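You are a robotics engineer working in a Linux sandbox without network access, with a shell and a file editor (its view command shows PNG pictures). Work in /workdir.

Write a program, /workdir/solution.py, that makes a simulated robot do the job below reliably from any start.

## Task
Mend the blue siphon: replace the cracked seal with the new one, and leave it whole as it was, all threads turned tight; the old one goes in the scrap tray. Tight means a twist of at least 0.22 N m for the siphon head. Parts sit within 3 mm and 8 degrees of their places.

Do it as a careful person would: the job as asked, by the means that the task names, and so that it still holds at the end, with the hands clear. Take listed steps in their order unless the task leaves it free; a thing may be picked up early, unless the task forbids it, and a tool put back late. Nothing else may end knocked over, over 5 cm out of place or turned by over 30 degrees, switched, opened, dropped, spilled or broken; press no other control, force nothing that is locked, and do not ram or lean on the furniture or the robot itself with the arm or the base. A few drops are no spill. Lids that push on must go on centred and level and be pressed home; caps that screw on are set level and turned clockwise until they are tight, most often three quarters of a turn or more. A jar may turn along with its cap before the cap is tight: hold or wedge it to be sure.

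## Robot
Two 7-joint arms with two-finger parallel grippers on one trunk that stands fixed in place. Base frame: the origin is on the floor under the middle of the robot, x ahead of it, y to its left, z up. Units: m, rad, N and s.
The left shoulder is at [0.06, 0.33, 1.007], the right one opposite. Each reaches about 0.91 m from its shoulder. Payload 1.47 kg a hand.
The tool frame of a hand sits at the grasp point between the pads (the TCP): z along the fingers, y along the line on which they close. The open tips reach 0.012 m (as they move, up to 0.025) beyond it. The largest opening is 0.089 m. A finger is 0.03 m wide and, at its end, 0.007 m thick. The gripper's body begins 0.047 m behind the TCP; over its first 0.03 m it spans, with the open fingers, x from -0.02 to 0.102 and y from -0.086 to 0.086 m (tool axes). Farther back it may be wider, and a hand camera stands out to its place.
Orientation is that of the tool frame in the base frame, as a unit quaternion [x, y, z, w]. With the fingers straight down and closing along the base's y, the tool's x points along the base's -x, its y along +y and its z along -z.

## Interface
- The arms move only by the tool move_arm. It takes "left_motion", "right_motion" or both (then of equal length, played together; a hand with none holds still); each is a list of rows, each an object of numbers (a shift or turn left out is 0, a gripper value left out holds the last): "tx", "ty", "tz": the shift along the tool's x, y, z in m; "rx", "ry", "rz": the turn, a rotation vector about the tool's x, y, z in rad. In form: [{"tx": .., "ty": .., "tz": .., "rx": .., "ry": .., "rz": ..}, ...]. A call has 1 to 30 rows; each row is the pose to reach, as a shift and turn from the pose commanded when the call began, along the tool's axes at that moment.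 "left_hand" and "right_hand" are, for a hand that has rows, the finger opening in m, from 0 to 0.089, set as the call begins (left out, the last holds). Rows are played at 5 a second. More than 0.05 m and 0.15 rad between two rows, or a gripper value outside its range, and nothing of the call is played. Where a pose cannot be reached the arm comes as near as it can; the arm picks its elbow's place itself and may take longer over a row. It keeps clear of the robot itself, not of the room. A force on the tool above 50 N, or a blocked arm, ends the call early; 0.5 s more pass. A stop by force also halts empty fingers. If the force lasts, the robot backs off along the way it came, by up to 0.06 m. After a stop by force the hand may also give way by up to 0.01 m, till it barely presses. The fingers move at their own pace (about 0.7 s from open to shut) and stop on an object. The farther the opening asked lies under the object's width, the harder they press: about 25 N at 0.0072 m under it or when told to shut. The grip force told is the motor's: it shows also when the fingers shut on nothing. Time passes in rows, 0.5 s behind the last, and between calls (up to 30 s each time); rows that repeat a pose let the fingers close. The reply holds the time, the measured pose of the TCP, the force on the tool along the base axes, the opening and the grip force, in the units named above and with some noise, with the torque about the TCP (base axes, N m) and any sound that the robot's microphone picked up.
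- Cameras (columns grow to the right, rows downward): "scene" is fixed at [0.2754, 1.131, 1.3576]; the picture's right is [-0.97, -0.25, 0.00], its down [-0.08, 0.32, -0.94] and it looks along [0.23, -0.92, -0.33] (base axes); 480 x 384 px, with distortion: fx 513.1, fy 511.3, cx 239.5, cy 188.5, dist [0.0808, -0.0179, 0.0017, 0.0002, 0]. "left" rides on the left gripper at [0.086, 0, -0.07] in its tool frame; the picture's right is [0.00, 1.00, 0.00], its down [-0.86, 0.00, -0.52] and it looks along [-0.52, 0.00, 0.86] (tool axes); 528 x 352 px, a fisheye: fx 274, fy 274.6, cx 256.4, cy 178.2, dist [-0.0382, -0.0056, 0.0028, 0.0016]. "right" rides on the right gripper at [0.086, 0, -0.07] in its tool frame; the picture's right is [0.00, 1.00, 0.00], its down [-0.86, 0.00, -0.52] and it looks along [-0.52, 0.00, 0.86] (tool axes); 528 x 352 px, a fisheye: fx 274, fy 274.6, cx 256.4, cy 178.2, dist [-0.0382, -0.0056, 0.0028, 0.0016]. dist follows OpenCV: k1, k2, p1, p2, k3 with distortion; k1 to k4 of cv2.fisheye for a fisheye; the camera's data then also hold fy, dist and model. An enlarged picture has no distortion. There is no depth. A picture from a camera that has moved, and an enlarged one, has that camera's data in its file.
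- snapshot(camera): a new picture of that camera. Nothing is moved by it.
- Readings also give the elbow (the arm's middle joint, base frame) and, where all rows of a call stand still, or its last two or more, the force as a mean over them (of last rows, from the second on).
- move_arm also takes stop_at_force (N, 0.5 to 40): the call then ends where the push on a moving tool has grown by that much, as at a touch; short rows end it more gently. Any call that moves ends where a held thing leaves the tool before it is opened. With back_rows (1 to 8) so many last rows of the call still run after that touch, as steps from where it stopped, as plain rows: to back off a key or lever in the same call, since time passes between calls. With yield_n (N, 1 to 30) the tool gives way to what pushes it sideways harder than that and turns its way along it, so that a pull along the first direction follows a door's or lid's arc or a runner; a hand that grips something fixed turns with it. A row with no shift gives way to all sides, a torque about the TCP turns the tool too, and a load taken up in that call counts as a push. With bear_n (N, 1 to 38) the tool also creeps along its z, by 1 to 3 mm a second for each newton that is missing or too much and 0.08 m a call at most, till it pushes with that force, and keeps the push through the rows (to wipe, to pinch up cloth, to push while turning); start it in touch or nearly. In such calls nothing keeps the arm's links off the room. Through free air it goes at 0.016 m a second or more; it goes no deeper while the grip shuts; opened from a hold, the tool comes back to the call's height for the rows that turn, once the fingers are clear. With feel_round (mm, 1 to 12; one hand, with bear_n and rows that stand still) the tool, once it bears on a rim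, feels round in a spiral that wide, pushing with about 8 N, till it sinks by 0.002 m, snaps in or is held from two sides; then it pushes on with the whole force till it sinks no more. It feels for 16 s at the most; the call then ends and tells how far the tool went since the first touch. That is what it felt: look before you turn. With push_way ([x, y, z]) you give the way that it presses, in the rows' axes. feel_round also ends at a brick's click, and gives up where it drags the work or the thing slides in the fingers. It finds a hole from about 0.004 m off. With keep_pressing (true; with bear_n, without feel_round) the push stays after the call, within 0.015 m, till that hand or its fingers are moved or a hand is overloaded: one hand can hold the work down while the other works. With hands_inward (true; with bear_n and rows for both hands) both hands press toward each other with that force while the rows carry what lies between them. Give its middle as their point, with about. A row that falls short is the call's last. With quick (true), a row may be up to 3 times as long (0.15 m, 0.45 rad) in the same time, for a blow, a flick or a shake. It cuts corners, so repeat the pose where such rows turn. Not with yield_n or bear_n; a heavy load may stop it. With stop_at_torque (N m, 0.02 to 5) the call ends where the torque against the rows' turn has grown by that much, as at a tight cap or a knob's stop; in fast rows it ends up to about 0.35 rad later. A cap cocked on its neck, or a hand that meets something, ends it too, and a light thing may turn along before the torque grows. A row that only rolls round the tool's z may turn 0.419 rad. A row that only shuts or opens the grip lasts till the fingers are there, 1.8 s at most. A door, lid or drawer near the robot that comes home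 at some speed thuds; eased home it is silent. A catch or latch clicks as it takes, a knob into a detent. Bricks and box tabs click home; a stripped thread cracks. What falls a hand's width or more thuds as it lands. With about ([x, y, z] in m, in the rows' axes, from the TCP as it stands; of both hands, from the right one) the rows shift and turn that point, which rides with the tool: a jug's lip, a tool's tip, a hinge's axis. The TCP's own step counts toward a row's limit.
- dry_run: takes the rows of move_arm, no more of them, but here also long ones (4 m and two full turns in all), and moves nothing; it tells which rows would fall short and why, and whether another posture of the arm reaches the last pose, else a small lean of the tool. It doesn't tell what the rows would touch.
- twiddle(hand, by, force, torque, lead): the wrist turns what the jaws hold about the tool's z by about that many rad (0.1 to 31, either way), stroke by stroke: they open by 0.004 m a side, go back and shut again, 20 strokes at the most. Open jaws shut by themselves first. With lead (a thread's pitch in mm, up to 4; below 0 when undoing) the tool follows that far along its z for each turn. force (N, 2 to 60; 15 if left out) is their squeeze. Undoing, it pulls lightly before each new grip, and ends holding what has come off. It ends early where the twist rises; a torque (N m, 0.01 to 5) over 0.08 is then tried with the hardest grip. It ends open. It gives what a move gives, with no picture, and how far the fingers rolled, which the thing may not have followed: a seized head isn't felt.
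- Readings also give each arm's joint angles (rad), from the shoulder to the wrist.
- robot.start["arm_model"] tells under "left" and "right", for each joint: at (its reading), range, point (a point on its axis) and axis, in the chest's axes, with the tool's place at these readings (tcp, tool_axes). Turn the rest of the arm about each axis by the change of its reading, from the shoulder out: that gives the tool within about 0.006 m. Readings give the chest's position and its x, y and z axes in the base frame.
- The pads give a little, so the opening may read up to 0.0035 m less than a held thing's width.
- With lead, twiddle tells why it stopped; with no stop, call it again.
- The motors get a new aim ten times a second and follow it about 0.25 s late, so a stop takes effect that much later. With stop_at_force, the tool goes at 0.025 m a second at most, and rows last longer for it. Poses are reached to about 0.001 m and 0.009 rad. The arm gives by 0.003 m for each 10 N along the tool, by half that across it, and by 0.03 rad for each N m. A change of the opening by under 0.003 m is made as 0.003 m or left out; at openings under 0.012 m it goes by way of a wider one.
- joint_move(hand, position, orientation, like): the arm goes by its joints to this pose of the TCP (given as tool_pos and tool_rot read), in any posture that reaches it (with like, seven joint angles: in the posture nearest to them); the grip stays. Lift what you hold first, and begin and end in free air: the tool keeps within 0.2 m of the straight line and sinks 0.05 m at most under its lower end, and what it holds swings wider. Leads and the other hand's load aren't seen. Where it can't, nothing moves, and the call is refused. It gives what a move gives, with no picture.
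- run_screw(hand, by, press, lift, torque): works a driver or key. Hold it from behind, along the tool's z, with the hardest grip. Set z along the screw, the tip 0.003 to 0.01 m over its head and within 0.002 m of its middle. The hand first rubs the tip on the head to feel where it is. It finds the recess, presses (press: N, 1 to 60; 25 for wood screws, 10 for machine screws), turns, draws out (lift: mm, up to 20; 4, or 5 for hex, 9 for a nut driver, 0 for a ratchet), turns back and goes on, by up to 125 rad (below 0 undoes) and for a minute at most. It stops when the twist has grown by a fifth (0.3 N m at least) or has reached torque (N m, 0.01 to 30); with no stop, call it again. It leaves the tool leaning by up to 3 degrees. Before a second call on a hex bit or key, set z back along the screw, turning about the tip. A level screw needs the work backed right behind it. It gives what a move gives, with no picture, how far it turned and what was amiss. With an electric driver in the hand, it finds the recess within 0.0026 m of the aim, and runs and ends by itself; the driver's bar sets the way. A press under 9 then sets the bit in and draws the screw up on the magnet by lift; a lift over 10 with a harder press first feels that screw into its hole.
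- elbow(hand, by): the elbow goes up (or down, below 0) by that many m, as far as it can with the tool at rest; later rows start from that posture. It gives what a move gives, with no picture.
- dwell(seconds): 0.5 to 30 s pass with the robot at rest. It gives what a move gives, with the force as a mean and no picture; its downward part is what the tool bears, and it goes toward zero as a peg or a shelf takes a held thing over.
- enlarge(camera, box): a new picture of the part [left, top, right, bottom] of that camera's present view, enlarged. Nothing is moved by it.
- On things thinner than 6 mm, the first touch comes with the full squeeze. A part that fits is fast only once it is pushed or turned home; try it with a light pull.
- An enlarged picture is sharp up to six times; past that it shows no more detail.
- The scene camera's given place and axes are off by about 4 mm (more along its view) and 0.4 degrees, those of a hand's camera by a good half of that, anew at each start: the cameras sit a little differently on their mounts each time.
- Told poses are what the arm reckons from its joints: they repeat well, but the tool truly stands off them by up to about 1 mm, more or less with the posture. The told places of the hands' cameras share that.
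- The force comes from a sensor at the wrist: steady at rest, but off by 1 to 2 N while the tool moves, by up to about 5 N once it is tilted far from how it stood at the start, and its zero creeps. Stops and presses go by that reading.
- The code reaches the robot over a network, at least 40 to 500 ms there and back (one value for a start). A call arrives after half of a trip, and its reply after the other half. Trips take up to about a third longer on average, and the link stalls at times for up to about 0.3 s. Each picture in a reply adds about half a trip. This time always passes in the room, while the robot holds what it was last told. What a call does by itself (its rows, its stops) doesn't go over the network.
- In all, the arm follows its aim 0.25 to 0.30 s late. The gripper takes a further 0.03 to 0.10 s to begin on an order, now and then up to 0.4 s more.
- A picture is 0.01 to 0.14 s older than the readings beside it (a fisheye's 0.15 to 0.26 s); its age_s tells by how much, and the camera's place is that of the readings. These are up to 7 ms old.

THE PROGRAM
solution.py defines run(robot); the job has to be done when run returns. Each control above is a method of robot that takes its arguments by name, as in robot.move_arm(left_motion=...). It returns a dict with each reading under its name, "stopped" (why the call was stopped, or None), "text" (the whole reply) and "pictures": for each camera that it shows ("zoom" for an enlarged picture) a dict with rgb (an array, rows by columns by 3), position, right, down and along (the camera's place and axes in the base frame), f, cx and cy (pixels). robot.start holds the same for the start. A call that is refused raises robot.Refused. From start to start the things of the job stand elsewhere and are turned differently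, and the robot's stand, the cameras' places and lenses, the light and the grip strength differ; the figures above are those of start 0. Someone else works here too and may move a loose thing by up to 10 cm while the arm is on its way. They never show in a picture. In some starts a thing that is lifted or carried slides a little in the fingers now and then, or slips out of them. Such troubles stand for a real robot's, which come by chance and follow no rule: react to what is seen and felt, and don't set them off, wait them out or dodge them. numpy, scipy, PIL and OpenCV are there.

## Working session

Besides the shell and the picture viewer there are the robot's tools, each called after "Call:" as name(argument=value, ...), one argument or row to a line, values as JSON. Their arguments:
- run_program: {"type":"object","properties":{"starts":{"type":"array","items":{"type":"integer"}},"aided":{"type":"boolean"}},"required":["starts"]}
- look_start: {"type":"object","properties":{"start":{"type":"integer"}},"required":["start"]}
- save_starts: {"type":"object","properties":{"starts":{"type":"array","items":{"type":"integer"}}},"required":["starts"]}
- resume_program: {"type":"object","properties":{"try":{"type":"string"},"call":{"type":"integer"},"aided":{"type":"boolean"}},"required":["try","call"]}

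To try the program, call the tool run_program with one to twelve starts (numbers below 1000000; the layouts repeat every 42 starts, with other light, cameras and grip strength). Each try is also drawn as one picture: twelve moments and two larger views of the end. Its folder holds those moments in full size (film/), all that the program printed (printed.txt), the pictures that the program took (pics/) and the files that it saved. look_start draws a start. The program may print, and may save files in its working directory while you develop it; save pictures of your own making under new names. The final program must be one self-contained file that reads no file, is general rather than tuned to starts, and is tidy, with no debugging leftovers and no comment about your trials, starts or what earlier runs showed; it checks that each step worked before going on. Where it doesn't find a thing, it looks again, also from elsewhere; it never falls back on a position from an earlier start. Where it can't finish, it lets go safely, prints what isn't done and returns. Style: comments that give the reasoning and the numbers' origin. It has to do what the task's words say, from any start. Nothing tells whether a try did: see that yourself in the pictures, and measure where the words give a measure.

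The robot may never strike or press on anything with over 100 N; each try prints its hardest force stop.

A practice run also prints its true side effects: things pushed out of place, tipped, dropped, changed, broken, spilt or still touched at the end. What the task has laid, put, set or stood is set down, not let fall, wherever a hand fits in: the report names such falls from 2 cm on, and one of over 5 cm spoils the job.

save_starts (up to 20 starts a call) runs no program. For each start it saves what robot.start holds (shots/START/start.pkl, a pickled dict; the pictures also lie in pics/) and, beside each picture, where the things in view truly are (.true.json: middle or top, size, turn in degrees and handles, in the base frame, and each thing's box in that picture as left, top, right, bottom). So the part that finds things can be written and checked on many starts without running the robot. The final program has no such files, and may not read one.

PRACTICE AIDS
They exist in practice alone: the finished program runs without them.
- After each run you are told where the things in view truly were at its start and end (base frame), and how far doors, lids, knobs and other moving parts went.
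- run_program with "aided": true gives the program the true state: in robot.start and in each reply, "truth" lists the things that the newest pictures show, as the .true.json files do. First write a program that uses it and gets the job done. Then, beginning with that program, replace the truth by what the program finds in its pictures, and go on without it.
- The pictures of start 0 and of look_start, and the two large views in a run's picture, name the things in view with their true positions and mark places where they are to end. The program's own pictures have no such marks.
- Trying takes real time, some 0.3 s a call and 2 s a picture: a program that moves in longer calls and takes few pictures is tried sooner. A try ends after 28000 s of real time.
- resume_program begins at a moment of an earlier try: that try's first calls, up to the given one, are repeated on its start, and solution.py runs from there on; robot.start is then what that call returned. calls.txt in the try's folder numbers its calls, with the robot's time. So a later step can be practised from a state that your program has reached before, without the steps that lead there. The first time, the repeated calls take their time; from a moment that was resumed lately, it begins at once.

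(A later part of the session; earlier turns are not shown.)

```bash
cd /workdir; cat src/p5_job.py
```

```text
# ---------------------------------------------------------------------------------------------------------
# The work place: where things are, and how the hands get about among them
# ---------------------------------------------------------------------------------------------------------
# A part is carried with the opening asked this far under its width: 16 N on metal, 6 N on rubber. Fingers
# asked to shut farther would snap after a part that slips, and shoot it away like a cherry stone.
PINCH = 0.003
CLAMP = 0.01            # the full force, for turning the head and holding the flask against that
HOVER = 0.04            # the hand stops this far above a grip or a set-down
BITE = 0.004            # the finger tips reach this far past a part's band: 0.002 short of what it sits in
# Where a thing lies in the tool frame when it is measured: 13 degrees off straight below the camera, which is
# as near as the picture's edge allows. A wrong height then shifts the result by under a quarter of itself.
SIGHT = np.array([0.055, 0.0, 0.065])


def has_heading(part, lie):
    """Whether the part, as it lies, has to be gripped at certain yaws only."""
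    return part is HEAD or abs(lie.axes[2, 2]) < np.cos(8 * DEG)


def grip_heading(part, lie):
    """The hand's yaw, up to half turns, at which the fingers close square to the part's axis.

    They go between lever and spout of a standing head. One that is upside down is gripped across those, so
    that tilting the hand lays it on its side.
    """
    if part is HEAD and not fallen(part, lie):
        return yaw_of(lie.axes)
    if part is HEAD and lie.axes[2, 2] < np.cos(155 * DEG):
        return yaw_of(lie.axes) + np.pi / 2
    return bearing(lie.axes[:, 2])


def handle(part, lie):
    """The point at which the part is gripped, and its width there: a fallen head's collar, clear of the spout."""
    if fallen(part, lie):
        return lie.place(0.01 * UP), 0.0505
    return middle(part, lie), part.width


def endwise(axis):
    """Whether the fingers close along a part whose axis in the tool frame is this."""
    return abs(axis[1]) > 0.7


def grip_pose(part, lie, yaw, tilt):
    """The pose that has the part's handle between the finger tips, with their lower corner clear."""
    along, (band, width) = tool_axes(yaw, tilt)[:, 2], handle(part, lie)
    tips = band + BITE * along
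    lowest = band[2] - BITE
    if not lie.upright and band[2] < TABLE + 0.1:
        lowest = floor_of(part, lie) + 0.001
    tips[2] = max(tips[2], lowest + 0.015 * abs(np.sin(tilt)))      # a finger is 0.03 wide
    return Pose(tips - tip_length(width) * along, yaw, tilt)


class Bench:
    def __init__(self, robot):
        self.robot = robot
        self.arms = [Arm(robot, "left"), Arm(robot, "right")]
        self.lies = {}              # by thing; a part in a hand has none
        self.stack = [NECK, OLD_SEAL, VALVE, HEAD]      # what is home in the flask, from the bottom up
        self.dish = None
        self.bare = None            # the cells of FIELD where nothing stands
        self.board = None
        self.failed_grips = []      # place and yaw of each

    @property
    def flask(self):
        return self.lies[NECK].foot[:2]

    def survey(self):
        """Find flask, tray and new seal roughly: in the first pictures, else in more from other places."""
        views = [View(picture) for picture in self.robot.start["pictures"].values()]
        for x, y in ((None, None), (0.42, 0.3), (0.33, 0.36), (0.52, 0.22)):
            if x:
                views = [View(self.robot.snapshot(camera="scene")["pictures"]["scene"])]
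                for arm in self.arms:
                    pos = np.array([x, y * arm.sign, 1.22])
                    arm.go(arm.within_reach(Pose(pos, arm.wound(pos, bearing([0.7 - x, -y * arm.sign])), 0.0)))
                    views.append(arm.snapshot())
            flask = spot_flask(views)
            if flask is None:
                continue
            self.bare = bare_table(views, flask)
            tray, self.dish = spot_tray(views, self.bare), spot_new_seal(views, self.bare)
            if tray is not None and self.dish is not None:
                self.board = spot_board(self.bare)
                self.lies = {thing: resting(thing, flask, thing.seat) for thing in self.stack}
                self.lies[TRAY] = resting(TRAY, tray, TABLE)
                self.lies[NEW_SEAL] = resting(NEW_SEAL, self.dish, LINER, dish_yaw(views, self.dish))
                return
        raise Unfinished("the siphon, the new seal or the scrap tray is nowhere to be seen")

    def support(self, point):
        """What a part at this point is on."""
        if point[2] > TABLE + 0.1:
            return "flask"
        if apart(point, self.lies[TRAY].foot) < 0.05:
            return "tray"
        return "dish" if apart(point, self.dish) < 0.04 else "table"

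    def on_table(self, xy, margin):
        """Whether the place is on the table, and in front of the board, which has drawings of all the parts."""
        near = np.linalg.norm(FIELD - xy, axis=-1) < margin
        return (near & (inland(self.bare) > 0) & (FIELD[..., 0] < self.board)).any()

    def columns(self, *skipped):
        """What the hands have to keep clear of."""
        things = [("table", Column(np.zeros(2), 2.0, 0.0, TABLE)),
                  ("tray", Column(self.lies[TRAY].foot[:2], TRAY.radius, TABLE, TABLE + TRAY.top)),
                  ("dish", Column(self.dish, 0.061, TABLE, TABLE + 0.012))]
        things += [("flask", Column(self.flask, radius, TABLE, TABLE + top))
                   for radius, top in ((0.044, 0.1), (0.033, 0.117), (0.022, 0.178))]
        for part in (HEAD, VALVE, OLD_SEAL, NEW_SEAL):
            if part in self.lies:
                lie = self.lies[part]
                heights = lie.place(part.corners())[:, 2]
                things.append((part, Column(middle(part, lie)[:2], part.radius, heights.min(), heights.max())))
                if part is HEAD:        # the dome, the lever and the spout
                    things += [(part, Column(lie.place([x, 0, 0.05])[:2], 0.012 if x else 0.025,
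                                             heights.min() + 0.02 * lie.upright, heights.max()))
                               for x in (0.0, -0.05, -0.033, 0.033, 0.05)]
        return [column for name, column in things if name not in skipped]

    # Getting about ---------------------------------------------------------------------------------------

    def cross(self, arm, goal):
        """Go to a pose: straight if the way is clear, else up, across and down, no higher than needed."""
        balls, columns, start = arm.balls(), self.columns(), arm.pose
        # A load goes up and down straight, clear of whatever stands round its place.
        for level in (max if arm.load else min)(start.pos[2], goal.pos[2]) + np.arange(0, 0.4, 0.01):
            # Turning a hand that is tilted far would flip its wrist over, so it tilts only at the ends.
            corners = [arm.within_reach(Pose(at(end.pos, max(level, end.pos[2])), end.yaw, min(end.tilt, 20 * DEG)))
                       for end in (start, goal)]
            way = [arm.within_reach(between(*corners, share)) for share in np.linspace(0, 1, 30)]
            if clearance(way, balls, columns, self.board).min() > 0.015:
                break
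        detours = [corner for corner, end in zip(corners, (start, goal))
                   if np.linalg.norm(corner.pos - end.pos) > 0.004 or corner.tilt < end.tilt]
        for leg in detours + [goal]:
            stopped = arm.go(leg, step=0.025 if arm.load else 0.04)
            if stopped:
                return stopped
        return None

    def travel(self, arm, goal):
        """Arrive at a pose with room left in the joints."""
        start = arm.pose
        stopped = self.cross(arm, goal)
        if stopped == FELL_SHORT or arm.twisted:
            for pose in (arm.pose, start, self.rest_pose(arm)):
                # At this height a load that sinks by 0.05 in the swing still passes over the siphon.
                if not self.cross(arm, arm.within_reach(Pose(at(pose.pos, 1.13), pose.yaw, 0.0))):
                    with suppress(self.robot.Refused):
                        arm.untwist()
                        break
            stopped = self.cross(arm, goal)
        if stopped:
            raise Unfinished(f"the {arm.side} arm was stopped on its way: {stopped}")

    @staticmethod
    def rest_pose(arm):
        """Out of the other hand's way, with the camera toward the work."""
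        pos = np.array([0.31, 0.40 * arm.sign, 1.15])
        return Pose(pos, arm.wound(pos, -55 * DEG * arm.sign), 0.0)

    def parked(self, arm):
        return apart(arm.pose.pos, self.rest_pose(arm).pos) < 0.01

    def park(self, arm):
        if not self.parked(arm):
            self.travel(arm, self.rest_pose(arm))

    def other(self, arm):
        return self.arms[arm is self.arms[0]]

    def stances(self, arm, part, lie, tilt, yaws=None):
        """Pairs of cost and pose, the best first, with which this arm can hold the part as it lies."""
        band = middle(part, lie)
        if yaws is None:
            yaws = np.arange(*arm.yaw_range(band), 10 * DEG)
        if not len(yaws):
            return []
        poses = [grip_pose(part, lie, yaw, tilt) for yaw in yaws]
        touched = [part, self.support(band), "table"] + (self.stack if self.support(band) == "flask" else [])
        body = clearance(poses, hand_balls(part.gape, tips=False), self.columns(part), self.board)
        # The tips may come closer than the body: they go down by feel, and the columns round off square things.
        tips = clearance(poses, hand_balls(part.gape), self.columns(*touched), self.board)
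        slack = np.array([min(arm.slack(pose), arm.slack(raised(pose, HOVER))) for pose in poses])
        # A centimetre less room or reach than is comfortable weighs as much as a whole turn of the wrist.
        cost = (100 * np.maximum(0.03 - np.minimum(body, tips), 0) + 100 * np.maximum(0.02 - slack, 0)
                + np.abs(np.array(yaws) - arm.pose.yaw) / (2 * np.pi))
        # After all others come grips whose tips may land on something, and then those that have failed here.
        cost += 100 * (tips < 0)
        for xy, yaw in self.failed_grips:
            cost += 200 * (apart(xy, band) < 0.01) * (np.abs(np.sin(np.array(yaws) - yaw)) < 0.3)
        return [(cost[i], poses[i]) for i in np.argsort(cost) if body[i] > 0.003 and slack[i] > 0.006]

    # Measuring -------------------------------------------------------------------------------------------

    def look_poses(self, arm, point, yaw, radius):
        """The poses that have the point on the line of SIGHT, from as near as there is room, yaw's first."""
        balls, columns = arm.balls(), self.columns()
        yaws = sorted(arm.yaws_like(point, yaw, 10 * DEG, 15 * DEG), key=lambda y: abs(y - yaw))
        best = []
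        # A tilted hand reaches farther. At SIGHT itself, the picture's edge lies 0.045 from the point.
        for tilt, distance in product((0, 13, 26, 39), (1.0, 1.4, 1.8, 2.2)):
            sight = CAMERA + distance * max(1.0, radius / 0.045) * (SIGHT - CAMERA)
            poses = [Pose(point - tool_axes(y, tilt * DEG) @ sight, y, tilt * DEG) for y in yaws]
            gaps = clearance(poses, balls, columns, self.board)
            poses = [pose for pose, gap in zip(poses, gaps) if gap > 0.012 and arm.slack(pose) > 0.006]
            best = max(best, poses, key=len)
            if len(best) > 4:
                break
        return best

    def look(self, arm, thing, guess, pose):
        """From this pose: the view, and the thing's lie in it or None."""
        self.travel(arm, pose)
        view = arm.close_up(guess.place(thing.top * UP), 0.075 if thing is HEAD else thing.radius + 0.025)
        return view, recognise(view, thing, guess, 0.035 if thing is HEAD else 0.025)

    def calibrate(self, arm, thing, guess, poses):
        """Find how far the camera is off its told place, from two sides of a thing of known height."""
        pair = max(((a, b) for a in poses for b in poses),
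                   key=lambda pair: abs(wrap(pair[0].yaw - pair[1].yaw)) - 0.1 * abs(pair[1].yaw - poses[0].yaw)
                   - 0.05 * abs(pair[0].yaw - arm.pose.yaw))
        axes, feet = [], []
        for pose in pair:
            lie = self.look(arm, thing, guess, pose)[1]
            if lie is None or not lie.upright:
                return
            axes.append(arm.axes)
            feet.append(lie.foot)
        # The error turns with the hand while the thing stays: feet[i] + axes[i] @ error is the same twice.
        error = np.linalg.solve(np.vstack([(axes[0] - axes[1])[:2], axes[0][2] + axes[1][2]]),
                                np.r_[(feet[1] - feet[0])[:2], 2 * guess.foot[2] - feet[0][2] - feet[1][2]])
        if np.linalg.norm(error) < 0.012:           # any more, and the thing was moved in between
            arm.camera_error = error

    def measure(self, arm, thing, guess, yaw):
        """The thing's lie, if it is near the guess, else None."""
        for _ in range(4):
            poses = self.look_poses(arm, guess.place(thing.top * UP), yaw, thing.radius)
            if not poses:
                return None
            view, lie = self.look(arm, thing, guess, poses[0])
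            if guess.upright and not (lie and lie.upright):
                # Glare or a shadow's edge can spoil one view, so a second one from the side decides.
                side = min(poses, key=lambda pose: abs(abs(pose.yaw - poses[0].yaw) - np.pi / 2))
                second = self.look(arm, thing, guess, side)
                view, lie = second if second[1] else (view, lie)
            if lie is None:
                return None
            # A fallen head's size tells its height to 0.004; the grip had better be too deep than too shallow.
            floor = max(floor_of(thing, lie) - 0.004, TABLE) if fallen(thing, lie) else floor_of(thing, guess)
            lie = levelled(view, thing, lie, floor)
            centred = apart(middle(thing, lie), middle(thing, guess)) < 0.008
            if arm.camera_error is None and lie.upright and len(poses) > 4:
                self.calibrate(arm, thing, lie, self.look_poses(arm, lie.place(thing.top * UP), yaw, thing.radius))
            elif centred:
                break
            guess = lie
        return lie

    def scan(self, arm, thing, xy, floor, yaw):
        """The likeliest lies of the thing, up to three, that a wide look around xy shows."""
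        point = at(xy, floor + thing.top)
        poses = self.look_poses(arm, point, yaw, 0.1)
        if not poses:
            return []
        self.travel(arm, poses[0])
        view = arm.close_up(point, 0.13 + thing.radius)
        rests = [[resting(thing, xy, floor, yaw * DEG) for yaw in thing.yaws]]
        rests += [all_round(thing, xy, floor, lean, roll) for lean, roll in thing.rests if lean >= 90]
< truncated lines 276-598 >
...xes)
            stances = self.stances(arm, arm.load, seat, tilt, arm.yaws_like(seat.foot, first, SNAG))
        stances = stances or self.stances(arm, arm.load, seat, tilt)
        return stances[0][1].yaw if stances else None

    def put_in_flask(self, arm):
        part, tilt = arm.load, righting_tilt(arm.grip.axes[:, 2])
        yaw = self.seating_yaw(arm, tilt)
        if yaw is not None:
            self.find_flask(arm, yaw)
            yaw = self.seating_yaw(arm, tilt)
        if yaw is not None and self.is_next(part) and self.insert(arm, yaw, tilt):
            self.let_go(arm, part.seat)
        else:
            self.set_aside(arm)

    def is_next(self, part):
        """Whether the flask holds just what belongs under this part."""
        return self.stack + [part] == MENDED[:len(self.stack) + 1]

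    def rests_on(self, part):
        return self.support(middle(part, self.lies[part]))

    def check(self, arm, part, yaw=None):
        """Look at a loose part. True if it turns out to be home in the flask."""
        lie = self.find(arm, part, yaw)
        # Upright and within its play of the opening's middle, a seal or valve can only be in that opening.
        if (part is not HEAD and self.is_next(part) and lie.upright and self.rests_on(part) == "flask"
                and apart(lie.foot, self.lies[self.stack[-1]].foot) < 0.003):
            self.stack.append(part)
        return part in self.stack

    def move(self, part, goal):
        """One try at bringing a loose part to its goal: "table", "tray" or "flask"."""
        # Only what stands upright is gripped truly enough to go into the flask.
        if goal == "flask" and not self.lies[part].upright:
            goal = "table"
        options = self.choose_hand(part, goal)
        if not options:         # then it is set aside first, where there is more room
            goal, options = "table", self.choose_hand(part, "table")
        if not options:
            raise Unfinished(f"neither hand has the reach and the room to move the {part.name}")
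        arm, pose = options[0]
        if self.take(arm, part, pose):
            {"table": self.set_aside, "tray": self.put_in_tray, "flask": self.put_in_flask}[goal](arm)
            self.check(arm, part)

    # Holding the flask -----------------------------------------------------------------------------------

    def neck_pose(self, yaw, back=0.0):
        # 0.003 short of the axis, the camera under the hand stays 0.005 off the flask's body.
        return Pose(at(self.flask - (0.003 + back) * heading(yaw), NECK_GRIP), yaw, -90 * DEG)

    def holding_yaw(self):
        """The bearing along which the holder reaches for the neck: from its own side, clear of the rest."""
        holder = self.holder
        straight = bearing(at(self.flask, 0) - holder.shoulder)
        options = []
        for swing in np.arange(30, 91, 5) * DEG:
            yaw = holder.wound(at(self.flask, 0), straight - holder.sign * swing)
            way = [self.neck_pose(yaw, back) for back in np.arange(0, 0.13, 0.02)]
            gap = clearance(way, hand_balls(0.075), self.columns("flask", "table", *self.stack), self.board).min()
            if gap > 0 and holder.slack(way[0]) > 0.01:
                options.append((100 * max(0.015 - gap, 0) + 100 * max(0.05 - holder.slack(way[0]), 0)
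                                + abs(swing - 55 * DEG) + 3 * max(abs(wrap(yaw)) - 75 * DEG, 0), yaw))
        if not options:
            raise Unfinished("there is no way to the flask's neck for the holding hand")
        return min(options)[1]

    def hold_flask(self, look_yaw=None):
        """The holder grips the neck; the turner's camera guides it and then measures the held flask."""
        holder = self.holder
        self.park(holder)
        self.find_flask(self.turner, look_yaw)
        for _ in range(3):
            yaw, before = self.holding_yaw(), self.flask
            self.holding = True
            stopped = (holder.go(raised(self.neck_pose(yaw, 0.2), 0.08), opening=0.075)
                       or holder.go(self.neck_pose(yaw, 0.09)))
            self.find_flask(self.turner, look_yaw)
            if not (stopped or apart(before, self.flask) > 0.02 or holder.go(self.neck_pose(yaw, 0.07))
                    or holder.go(self.neck_pose(yaw), step=0.005, stop_at_force=5)):
                holder.fingers(NECK_WIDTH - CLAMP)
                if abs(holder.width - NECK_WIDTH) < 0.005:
                    self.find_flask(self.turner, look_yaw)
                    return
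            self.let_flask_go()
            self.find_flask(self.turner, look_yaw)
        raise Unfinished("the flask's neck could not be gripped")

    def let_flask_go(self):
        if not self.holding:
            return
        holder, start = self.holder, self.holder.pose
        self.holding = False
        holder.fingers(0.075)
        back = at(-heading(start.yaw), 0.0)
        holder.go(start._replace(pos=start.pos + 0.09 * back), step=0.02)
        holder.go(raised(start._replace(pos=start.pos + 0.2 * back), 0.08))
        holder.go(self.rest_pose(holder))

    # The thread ------------------------------------------------------------------------------------------

    def turn_head(self, turn):
        """Note that the head has turned, anticlockwise above 0, and followed its thread."""
        lie = self.lies[HEAD]
        self.undone += turn
        self.lies[HEAD] = resting(HEAD, lie.foot, HEAD.seat + LOOSE * np.clip(self.undone / THREAD, 0, 1),
                                  yaw_of(lie.axes) + turn)

    def grip_head(self, which):
        """Grip the head on the flask, at the lowest (0) or the highest (-1) yaw that suits."""
        turner = self.turner
        for _ in range(3):
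            lie = self.lies[HEAD]
            pose = grip_pose(HEAD, lie, turner.yaws_like(lie.foot, yaw_of(lie.axes), np.pi, 12 * DEG)[which], 0.0)
            turner.go(raised(pose, 0.06)._replace(yaw=turner.pose.yaw))
            turner.go(raised(pose, 0.06))
            if self.close_on(turner, HEAD, pose, CLAMP):
                return
            self.find_flask(turner)
        raise Unfinished("the head could not be gripped")

    def stroke(self, turn, **options):
        """Turn the gripped head, following the thread. Returns why the stroke stopped early, or None."""
        turner, start = self.turner, self.turner.pose
        rise = LOOSE * (np.clip((self.undone + turn) / THREAD, 0, 1) - np.clip(self.undone / THREAD, 0, 1))
        stopped = turner.go(Pose(start.pos + rise * UP, start.yaw + turn, 0.0), free=False, **options)
        self.turn_head(turner.pose.yaw - start.yaw)
        return stopped

    def leave_head(self):
        self.turner.fingers(HEAD.gape)
        self.turner.go(raised(self.turner.pose, 0.06), step=0.02)

    def watch_head(self):
        """See by the lever how far the head has really turned: while it is tight, it may slip in the fingers."""
        lie = self.lies[HEAD]
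        view = self.turner.close_up(lie.place(HEAD.top * UP), 0.07)
        lies = [resting(HEAD, lie.foot, lie.foot[2], yaw_of(lie.axes) + slip * DEG) for slip in range(-90, 91, 10)]
        share, seen = settle(view, HEAD.face, match(view, HEAD.face, lies, 0.005)[0][1], SLIDE, SPIN)
        if share > 0.3:
            self.turn_head(wrap(yaw_of(seen.axes) - yaw_of(lie.axes)))

    def take_head_off(self):
        turner = self.turner
        self.park(self.holder)
        turner.fingers(HEAD.gape)
        self.hold_flask()
        if self.first_yaw is None:
            self.first_yaw = yaw_of(self.lies[HEAD].axes)
        high = turner.yaw_range(at(self.flask, 0), 12 * DEG)[1]
        for _ in range(14):         # a stroke is half a turn or more, so this is twice the thread
            self.grip_head(0)
            self.stroke(min(high - turner.pose.yaw, max(THREAD + 45 * DEG - self.undone, 60 * DEG)))
            if self.undone > THREAD + 20 * DEG:
                # A light pull shows whether the thread has let go.
                seated = turner.pose
                if not turner.go(raised(seated, 0.005), step=0.001, free=False, stop_at_force=4):
                    turner.go(seated, step=0.002, free=False, stop_at_force=4)
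                    break
                turner.go(seated, free=False)
            self.leave_head()
            self.watch_head()
        else:
            raise Unfinished("the head doesn't come off")
        self.let_flask_go()
        turner.fingers(HEAD.width - PINCH)
        self.lift(turner, HEAD)
        self.set_aside(turner)
        self.find(turner, HEAD)

    def head_stances(self, lie):
        """Pairs of cost and pose with which the turner can take the standing head and set it on the thread."""
        turner = self.turner
        # The thread takes the head at any yaw and is tight THREAD later: so this yaw ends as the first one was.
        turn = self.first_yaw + THREAD - yaw_of(lie.axes)
        low, high = turner.yaw_range(at(self.flask, 0), 12 * DEG)
        return [(cost + 3 * abs(np.sin(pose.yaw - yaw_of(lie.axes))), pose)
                for cost, pose in self.stances(turner, HEAD, lie, 0.0, self.grip_yaws(turner, HEAD, lie))
                if low + 15 * DEG < turner.wound(at(self.flask, 0), pose.yaw + turn) < high - 5 * DEG]

    def set_head_on(self):
        """Fetch the head and set it on the thread's start. True with it there, still gripped, and the flask held."""
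        turner, lie = self.turner, self.lies[HEAD]
        stances = self.head_stances(lie)
        if not (lie.upright and stances):
            self.move(HEAD, "table")
            return False
        if not self.take(turner, HEAD, min(stances, key=lambda stance: stance[0])[1]):
            return False
        yaw = turner.wound(at(self.flask, 0), turner.pose.yaw + self.first_yaw + THREAD - yaw_of(turner.carried().axes))
        self.hold_flask(yaw)
        if self.is_next(HEAD):
            pose = self.set_pose(turner, self.flask, HEAD.seat + LOOSE, yaw, 0.0)
            short = self.lower(turner, pose)
            # The collar has a third of a millimetre of play. Metal slides on metal, and the flask is held.
            for _ in range(3):
                if not HEAD.is_on_edge(short):
                    break
                turner.press(8, feel_round=4)
                short = turner.pos[2] - pose.pos[2]
            if HEAD.is_home(short):
                lie = turner.carried()
                self.shift_flask(lie.foot[:2] - self.flask)
                self.lies[HEAD] = resting(HEAD, self.flask, HEAD.seat + LOOSE, yaw_of(lie.axes))
                self.stack.append(HEAD)
                self.undone, turner.load = THREAD, None
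                turner.fingers(HEAD.width - CLAMP)
                return True
            turner.go(raised(turner.pose, HOVER + 0.02), step=0.005)
        self.let_flask_go()
        self.set_aside(turner)
        self.find(turner, HEAD)
        return False

    def screw_head_down(self):
        """Turn the gripped head until the wrist reads TIGHT. True if that was at the thread's end."""
        turner, twist = self.turner, 0.0
        low, first = turner.yaw_range(at(self.flask, 0), 12 * DEG)[0], turner.pose.yaw
        # The thread takes only while the head bears on it, and if it takes late, the spout ends turned.
        turner.press(5, -12 * DEG)
        self.turn_head(turner.pose.yaw - first)
        for _ in range(40):
            if turner.pose.yaw < low + 3 * DEG:
                self.leave_head()
                self.grip_head(-1)
            # The thread runs freely up to its last 28 degrees. From there on, no step is longer than would
            # take the twist 0.05 N m past TIGHT, so that neither the head nor the flask slips in the fingers.
            turn = max(self.undone - 35 * DEG, (TIGHT + 0.05 - twist) / STIFFNESS)
            stopped = self.stroke(-min(turn, turner.pose.yaw - low), stop_at_torque=1.5 * TIGHT - turner.twist)
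            twist = 1.5 * TIGHT if "torque" in (stopped or "") else max(twist, turner.twist)
            if twist > TIGHT or self.undone < -2 * np.pi:       # a thread that took late ends up to a turn later
                break
        self.leave_head()
        self.let_flask_go()
        return twist > TIGHT and self.undone < 60 * DEG

    # The whole -------------------------------------------------------------------------------------------

    def step(self):
        """Do what comes next, going by where the parts were last seen. So a step that failed is done again."""
        askew = [part for part in (HEAD, VALVE, NEW_SEAL) if part not in self.stack and self.rests_on(part) == "flask"]
        if HEAD in self.stack:
            self.take_head_off()
        elif askew:
            self.move(askew[0], "table")
        elif OLD_SEAL in self.stack and VALVE in self.stack:
            self.move(VALVE, "table")
        elif self.rests_on(OLD_SEAL) != "tray":
            self.move(OLD_SEAL, "tray")
        elif NEW_SEAL not in self.stack:
            self.move(NEW_SEAL, "flask")
        elif VALVE not in self.stack:
            self.move(VALVE, "flask")
        elif self.set_head_on():
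            self.tight = self.screw_head_down()

    def mend(self):
        self.survey()
        self.turner, self.holder = sorted(self.arms, key=lambda arm: apart(arm.shoulder, self.flask))
        for _ in range(24):         # six steps where nothing goes wrong
            try:
                self.step()
            except Dropped:
                self.recover()
            if self.tight:
                for arm in self.arms:
                    self.park(arm)
                return
        raise Unfinished("the same step keeps failing")

    def give_up(self):
        """Set down what is in the hands, let the flask go and draw back, each as far as that still works."""
        troubles = Unfinished, Dropped, self.robot.Refused
        with suppress(*troubles):
            self.let_flask_go()
        for arm in self.arms:
            with suppress(*troubles):
                if arm.load:
                    self.set_aside(arm)
                arm.fingers(HEAD.gape)
                if self.lies:
                    self.park(arm)

    def undone_steps(self):
        steps = {"the cracked seal into the scrap tray": OLD_SEAL in self.lies and self.rests_on(OLD_SEAL) == "tray",
                 "the new seal into the flask": NEW_SEAL in self.stack,
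                 "the valve into the new seal": NEW_SEAL in self.stack and VALVE in self.stack,
                 "the head back on, tight": self.tight}
        return [step for step, done in steps.items() if not done]


def run(robot):
    job = Job(robot)
    try:
        job.mend()
    except (Unfinished, Dropped, robot.Refused) as trouble:
        print(f"Stopped: {trouble}.")
        job.give_up()
    left = job.undone_steps()
    print("Not done: " + "; ".join(left) + "." if left else "The siphon is mended.")
```

```bash
cd /workdir; sed -n 268,605p src/p5_job.py
```

```text
        point = at(xy, floor + thing.top)
        poses = self.look_poses(arm, point, yaw, 0.1)
        if not poses:
            return []
        self.travel(arm, poses[0])
        view = arm.close_up(point, 0.13 + thing.radius)
        rests = [[resting(thing, xy, floor, yaw * DEG) for yaw in thing.yaws]]
        rests += [all_round(thing, xy, floor, lean, roll) for lean, roll in thing.rests if lean >= 90]
        fits = [fit for lies in rests for fit in match(view, shape_of(thing, lies[0]), lies, 0.12, count=3)]
        found = []
        for score, lie in sorted(fits, key=lambda fit: -fit[0]):
            xy = middle(thing, lie)[:2]
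            if score > 0.4 and self.on_table(xy, 0.02) and all(apart(xy, other.foot) > 0.025 for other in found):
                if floor < TABLE + 0.1 and thing.rests:     # the table's paint round it tells what it lies on
                    ring = at(xy + (thing.radius + 0.009) * heading(np.arange(0, 360, 10) * DEG).T, TABLE)
                    floor = TABLE if view.share("table", ring[None]).mean() > 0.25 else LINER
                found.append(resting(thing, xy, floor))
        return found[:3]

    def guesses(self, arm, thing, yaw):
        """Where to look for a thing: at its place, around that from two sides, then in a ring of fields."""
        last = self.lies[thing]
        yield last
        xy, floor = middle(thing, last)[:2], floor_of(thing, last)
        fields = [(xy, floor, 0.0), (xy, floor, np.pi)]
        if thing is not NECK:
            fields += [(xy, TABLE, 0.0), (xy, TABLE, np.pi)] * bool(floor > TABLE + 0.1)
            fields += [(xy + 0.17 * heading(angle), TABLE, 0.0) for angle in np.arange(0, 360, 60) * DEG]
        for centre, floor, turn in fields:
            if self.on_table(centre, 0.07):
                yield from self.scan(arm, thing, centre, floor, arm.wound(at(centre, 0), yaw + turn))

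    def find(self, arm, thing, yaw=None):
        """Bring the thing's lie up to date, also where it has been moved or has fallen."""
        yaw = arm.pose.yaw if yaw is None else yaw
        for guess in self.guesses(arm, thing, yaw):
            lie = self.measure(arm, thing, guess, yaw)
            if lie is not None:
                self.lies[thing] = lie
                if thing is NEW_SEAL and abs(lie.foot[2] - LINER) < 0.001 and self.support(lie.foot) == "table":
                    self.dish = lie.foot[:2]        # the dish has been moved with the seal in it
                return lie
        raise Unfinished(f"the {thing.name} is nowhere to be seen")

    def shift_flask(self, by):
        for thing in self.stack:
            self.lies[thing] = self.lies[thing].shifted(at(by, 0.0))

    def find_flask(self, arm, yaw=None):
        """Follow the flask by the uppermost thing that is home in it. Each keeps its own place in its play."""
        while True:
            thing = self.stack[-1]
            before = self.lies[thing]
            lie = self.find(arm, thing, yaw)
            if lie.upright and abs(lie.foot[2] - before.foot[2]) < 0.001:
                self.shift_flask(lie.foot - before.foot)
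                self.lies[thing] = lie
                return
            self.stack.pop()

    def free_spots(self, arm, part):
        """Pairs of cost and place, the best first, where this arm can set the part down with room all round."""
        room = cv2.distanceTransform(self.bare.astype(np.uint8), cv2.DIST_L2, 5) * CELL
        for column in self.columns("table"):
            room = np.minimum(room, np.linalg.norm(FIELD - column.xy, axis=-1) - column.radius)
        # Room counts up to what the open fingers take. A part that slips may bounce and roll, so the way to the
        # table's edge counts too, and so does lying beyond 0.62, up to where a hand reaches at any tilt that
        # righting takes. Among equals the shorter way from the flask wins.
        far = np.linalg.norm(FIELD - arm.shoulder[:2], axis=-1)
        score = (np.minimum(room, part.gape / 2 + 0.045) + 0.3 * np.minimum(inland(self.bare), 0.2)
                 - 0.4 * np.maximum(far - 0.62, 0) - 0.1 * np.linalg.norm(FIELD - self.flask, axis=-1))
        score[room < part.gape / 2 + 0.015] = -1
        while score.max() > -1:
            xy, best = peak(score, FIELD)
            score[np.linalg.norm(FIELD - xy, axis=-1) < 0.025] = -1
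            yield -100 * best, xy


# ---------------------------------------------------------------------------------------------------------
# The job
# ---------------------------------------------------------------------------------------------------------
def righting_tilt(axis):
    """The hand's tilt at which a part stands upright whose axis in the tool frame is this."""
    return np.arctan2(axis[0], -axis[2])


def table_tilt(axis):
    """The nearest to that at which the camera (below -25 degrees) and the wrist (over 55) stay off the table."""
    return 0.0 if endwise(axis) else np.clip(righting_tilt(axis), -25 * DEG, 55 * DEG)


class Job(Bench):
    def __init__(self, robot):
        super().__init__(robot)
        self.turner = self.holder = None
        self.holding = False        # the holder is at the flask
        self.first_yaw = None       # of the head, as it was found
        self.undone = 0.0           # how far the head is turned back from tight
        self.tight = False          # the head is back on, and tight

    # Taking ----------------------------------------------------------------------------------------------

    @staticmethod
    def grip_yaws(arm, part, lie):
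        """The yaws at which the part can be gripped: square to its axis, and askew in case room or reach is tight."""
        if part is not HEAD:
            return arm.yaws_like(lie.foot, grip_heading(part, lie), 10 * DEG, 12 * DEG) if not lie.upright else None
        # The lever stays between the fingers up to 18 degrees off.
        skews = np.array([0] if fallen(part, lie) else [0, -15, 15]) * DEG
        return np.concatenate([arm.yaws_like(lie.foot, grip_heading(part, lie) + skew, np.pi, 12 * DEG)
                               for skew in skews])

    def choose_hand(self, part, goal):
        """Pairs of arm and pose, the best first, to take the part so that it can be set down at its goal."""
        lie = self.lies[part]
        target = {"flask": resting(part, self.flask, part.seat), "tray": resting(part, self.lies[TRAY].foot, LINER)}
        tilts = (0, 4, -4, 8, -8, 12, -12, 16, -16, 24, 32) if lie.upright else (0, 12, -12, 20, -20, 25, -25, 35)
        options = []
        for arm in self.arms:
            for tilt in np.array(tilts) * DEG:
                ends = self.stances(arm, part, target[goal], tilt)[:1] if goal in target else [(0.0, None)]
                for cost, pose in self.stances(arm, part, lie, tilt, self.grip_yaws(arm, part, lie)) * len(ends):
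                    cost += ends[0][0] + abs(tilt) / (4 * DEG) + 1.5 * self.parked(arm)
                    axis = tool_axes(pose.yaw, tilt).T @ lie.axes[:, 2]
                    if part is HEAD:
                        cost += 3 * abs(np.sin(pose.yaw - grip_heading(part, lie)))
                    if endwise(axis):       # this only gets it away from something that it has rolled against
                        cost += 70
                    elif goal == "table":   # any lean that the hand can't take out may topple the part again
                        cost += (abs(righting_tilt(axis) - table_tilt(axis)) + abs(axis[1])) / (2 * DEG)
                    options.append((cost, arm, pose))
        return [option[1:] for option in sorted(options, key=lambda option: option[0])]

    def hover(self, arm, pose, least):
        """The lowest place over the pose at which the hand is clear of everything. From there it goes by feel."""
        poses = [arm.within_reach(raised(pose, height)) for height in np.arange(least, 0.16, 0.01)]
        gaps = clearance(poses, arm.balls(), self.columns(), self.board)
        return next((above for above, gap in zip(poses, gaps) if gap > 0.01), poses[-1])

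    def close_on(self, arm, part, pose, squeeze):
        """From above, go down round the part and grip it. Where that fails, go back up."""
        hover, lie = arm.pose, self.lies[part]
        width = handle(part, lie)[1]
        if endwise(arm.axes.T @ lie.axes[:, 2]):
            width = np.ptp(lie.place(part.corners()) @ arm.axes[:, 1])
        # A stop at force takes effect 0.25 s late, so the rows are short.
        if not (arm.go(raised(pose, HOVER / 2), step=0.005, stop_at_force=6)
                or arm.go(pose, step=0.005, stop_at_force=6)):
            arm.fingers(width - squeeze)
            if not arm.gripping:
                arm.fingers(arm.opening - PINCH)
            if arm.gripping and abs(arm.width - width) < 0.005:
                return True
            arm.fingers(part.gape)
        self.failed_grips.append((middle(part, lie), pose.yaw))
        arm.go(hover, step=0.01)
        return False

    def take(self, arm, part, pose):
        """Measure the part and lift it, with about this pose. False if it isn't as it was thought to be."""
        self.park(self.other(arm))
        if arm.opening != part.gape:
            arm.fingers(part.gape)
        for again in (False, True):
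            before = self.lies[part]
            if part in self.stack:
                self.find_flask(arm, pose.yaw)
            elif self.check(arm, part, pose.yaw):
                return False
            lie = self.lies[part]
            turn = wrap(grip_heading(part, lie) - grip_heading(part, before)) * has_heading(part, lie)
            if (apart(lie.foot, before.foot) > (0.003 if again else 0.02) or lie.upright != before.upright
                    or abs(turn) > 10 * DEG):
                return False
            pose = grip_pose(part, lie, pose.yaw + turn, pose.tilt)
            self.travel(arm, self.hover(arm, pose, HOVER + (0.02 if part is HEAD else 0.0)))
            # It may have been moved while the hand was on its way. If it doesn't show here, but is measured at
            # the same place again, then it was glare that hid it.
            if again or self.still_there(arm, part):
                break
        if not self.close_on(arm, part, pose, PINCH):
            return False
        self.lift(arm, part)
        return True

    def still_there(self, arm, part):
        lie = self.lies[part]
        view = arm.close_up(middle(part, lie), part.radius + 0.03)
        score, seen = match(view, shape_of(part, lie), [lie], 0.015)[0]
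        return score > 0.4 and apart(seen.foot, lie.foot) < 0.006

    def lift(self, arm, part):
        """Draw the gripped part straight up, slowly for as long as it is inside another."""
        arm.hold(part, self.lies.pop(part))
        if part in self.stack:
            self.stack.remove(part)
        start = arm.pose
        arm.go(raised(start, 0.012), step=0.003, free=False)
        arm.go(raised(start, HOVER + 0.005), step=0.01)

    def recover(self):
        """After a slip: get the hands clear, and find out where and how the part has come to lie."""
        arm = next(arm for arm in self.arms if arm.load)
        part, xy = arm.load, middle(arm.load, arm.carried())[:2]
        arm.load = None
        arm.go(arm.within_reach(raised(arm.pose, 0.05)), step=0.01)
        arm.fingers(part.gape)
        floor = {"table": TABLE}.get(self.support(at(xy, TABLE)), LINER)
        if apart(xy, self.flask) < 0.03:
            floor = part.seat + (LOOSE if part is HEAD else 0.0)
        self.lies[part] = resting(part, xy, floor)
        self.let_flask_go()
        self.check(arm, part)

    # Setting down ----------------------------------------------------------------------------------------

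    @staticmethod
    def set_pose(arm, xy, floor, yaw, tilt):
        """The pose that has the load's band over xy and its lowest corner on the floor."""
        axes = tool_axes(yaw, tilt)
        lie = Lie(axes @ arm.grip.foot, axes @ arm.grip.axes)
        return Pose(at(xy[:2] - middle(arm.load, lie)[:2], floor - floor_of(arm.load, lie)), yaw, tilt)

    def lower(self, arm, pose):
        """Lower the load until it touches. Returns how far above the pose that was; NaN if it never did."""
        # The head's foot has to pass over the valve, which stands 0.036 above it.
        self.travel(arm, raised(pose, HOVER + (0.025 if arm.load is HEAD else 0.0)))
        stopped = (arm.go(raised(pose, 0.025), step=0.005, stop_at_force=4)
                   or arm.go(raised(pose, 0.011), step=0.003, stop_at_force=4)
                   or arm.go(raised(pose, -0.011), step=0.001, free=False, stop_at_force=3))
        return np.nan if stopped in (None, FELL_SHORT) else arm.pos[2] - pose.pos[2]

    def insert(self, arm, yaw, tilt):
        """Bring the loaded seal or valve home. Where that fails, draw it back and return False.

        The fits have about a millimetre of play, and camera and arm are off by as much. Feeling round in touch
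        would rock the flask along. So the part is lifted and tried again, each time where the opening most
        likely is, given where that was seen and where the part has been stopped so far.
        """
        part, opening = arm.load, self.lies[self.stack[-1]].foot[:2]
        pose = self.set_pose(arm, opening, part.seat, yaw, tilt)
        short = self.lower(arm, pose)
        offsets = square((0, 0), 0.004, 0.0001)
        chance = np.exp(-np.linalg.norm(offsets, axis=-1) / 0.0008)
        for _ in range(24):
            missed = arm.carried().foot[:2] - opening
            if not part.is_on_edge(short):
                break
            chance *= 1 - 0.95 * np.exp(-(np.linalg.norm(offsets - missed, axis=-1) / 0.001)**4)
            # The blur stands for the 0.0004 by which the arm strays from its aim.
            aim = pose._replace(pos=pose.pos + at(peak(cv2.GaussianBlur(chance, (0, 0), 4), offsets)[0], 0.0))
            arm.go(raised(aim, short + 0.003))
            arm.go(raised(aim, -0.006), step=0.001, free=False, stop_at_force=3)
            short = arm.pos[2] - pose.pos[2]
        if part.is_home(short):
            return True
        arm.go(raised(arm.pose, HOVER), step=0.005)
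        return False

    def let_go(self, arm, floor):
        part, lie = arm.load, arm.carried()
        arm.load = None
        self.lies[part] = resting(part, middle(part, lie), floor, yaw_of(lie.axes))
        # A seal springs back by 0.003; this opening frees it and still fits into the tray.
        arm.fingers(part.gape if part is HEAD else arm.width + 0.014)
        # The fingers draw back along themselves: after righting the head, they stand under lever and spout.
        way = -(HOVER + (0.02 if part is HEAD else 0.0)) * arm.axes[:, 2]
        arm.go(arm.pose._replace(pos=arm.pose.pos + way), step=0.01)

    def next_grip_cost(self, part, xy, axes):
        """What it will cost to go on with a part that is let go over xy with these axes."""
        if axes[2, 2] < np.cos(20 * DEG):
            # It will lie again, and has to be taken by a hand that is tilted as far as it goes toward its foot.
            toward = bearing(axes[:, 2])
            lie = resting(part, xy, TABLE, toward, 90 * DEG, 90 * DEG)
            stances = [stance for arm in self.arms for stance in
                       self.stances(arm, part, lie, -25 * DEG, arm.yaws_like(lie.foot, toward + np.pi, 2 * np.pi))]
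        elif part is HEAD:
            stances = self.head_stances(resting(part, xy, TABLE, yaw_of(axes)))
        else:
            return 0.0
        return min((cost for cost, pose in stances), default=10.0)

    def set_down_place(self, arm, tilt):
        """The place on the table and the hand's yaw that suit setting the load down now and taking it later."""
        part, least, place = arm.load, np.inf, None
        for base, xy in self.free_spots(arm, part):
            if base > least:
                break
            yaws = None
            if tilt > 30 * DEG:
                # Slantwise, since fingers in line with the forearm flip the wrist over; and the wrist, which is
                # then low and 0.2 behind the fingers, stays away from the flask.
                slants = np.mean(arm.yaw_range(at(xy, TABLE))) + np.array([-90, -75, -60, 60, 75, 90]) * DEG
                yaws = [yaw for yaw in slants if apart(xy + 0.2 * heading(yaw), self.flask) > 0.15]
            for cost, pose in self.stances(arm, part, resting(part, xy, TABLE), tilt, yaws):
                if base + cost < least:
                    cost += self.next_grip_cost(part, xy, tool_axes(pose.yaw, tilt) @ arm.grip.axes)
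                if base + cost < least:
                    least, place = base + cost, (xy, pose.yaw)
        if place is None:
            raise Unfinished(f"there is no free spot on the table for the {part.name}")
        return place

    def set_aside(self, arm):
        """Stand the load on the table, as nearly upright as the hand can turn it."""
        tilt = table_tilt(arm.grip.axes[:, 2])
        for _ in range(3):
            xy, yaw = self.set_down_place(arm, tilt)
            if np.isfinite(self.lower(arm, self.set_pose(arm, xy, TABLE, yaw, tilt))):
                return self.let_go(arm, TABLE)
            self.bare &= np.linalg.norm(FIELD - xy, axis=-1) > 0.03        # there is no table under it
            arm.go(raised(arm.pose, HOVER), step=0.01)
        raise Unfinished(f"the {arm.load.name} could not be set down")

    def put_in_tray(self, arm):
        tilt = arm.pose.tilt
        xy = self.find(arm, TRAY).foot
        stances = self.stances(arm, arm.load, resting(arm.load, xy, LINER), tilt)
        if stances and np.isfinite(self.lower(arm, self.set_pose(arm, xy, LINER, stances[0][1].yaw, tilt))):
            self.let_go(arm, LINER)
            self.find(arm, TRAY)        # it may have been moved while the hand was on its way
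        else:
            self.set_aside(arm)

    def seating_yaw(self, arm, tilt):
        """The hand's yaw at which to bring its load home in the flask; None if it has no room or reach there."""
        seat, stances = resting(arm.load, self.flask, arm.load.seat), []
        if arm.load is NEW_SEAL:
            # The flask stands square to its head's first turn, and the seal came square to its dish.
            first = self.first_yaw + SNAG / 2 - yaw_of(tool_axes(0.0, tilt) @ arm.grip.axes)
            stances = self.stances(arm, arm.load, seat, tilt, arm.yaws_like(seat.foot, first, SNAG))
        stances = stances or self.stances(arm, arm.load, seat, tilt)
        return stances[0][1].yaw if stances else None

    def put_in_flask(self, arm):
        part, tilt = arm.load, righting_tilt(arm.grip.axes[:, 2])
        yaw = self.seating_yaw(arm, tilt)
```

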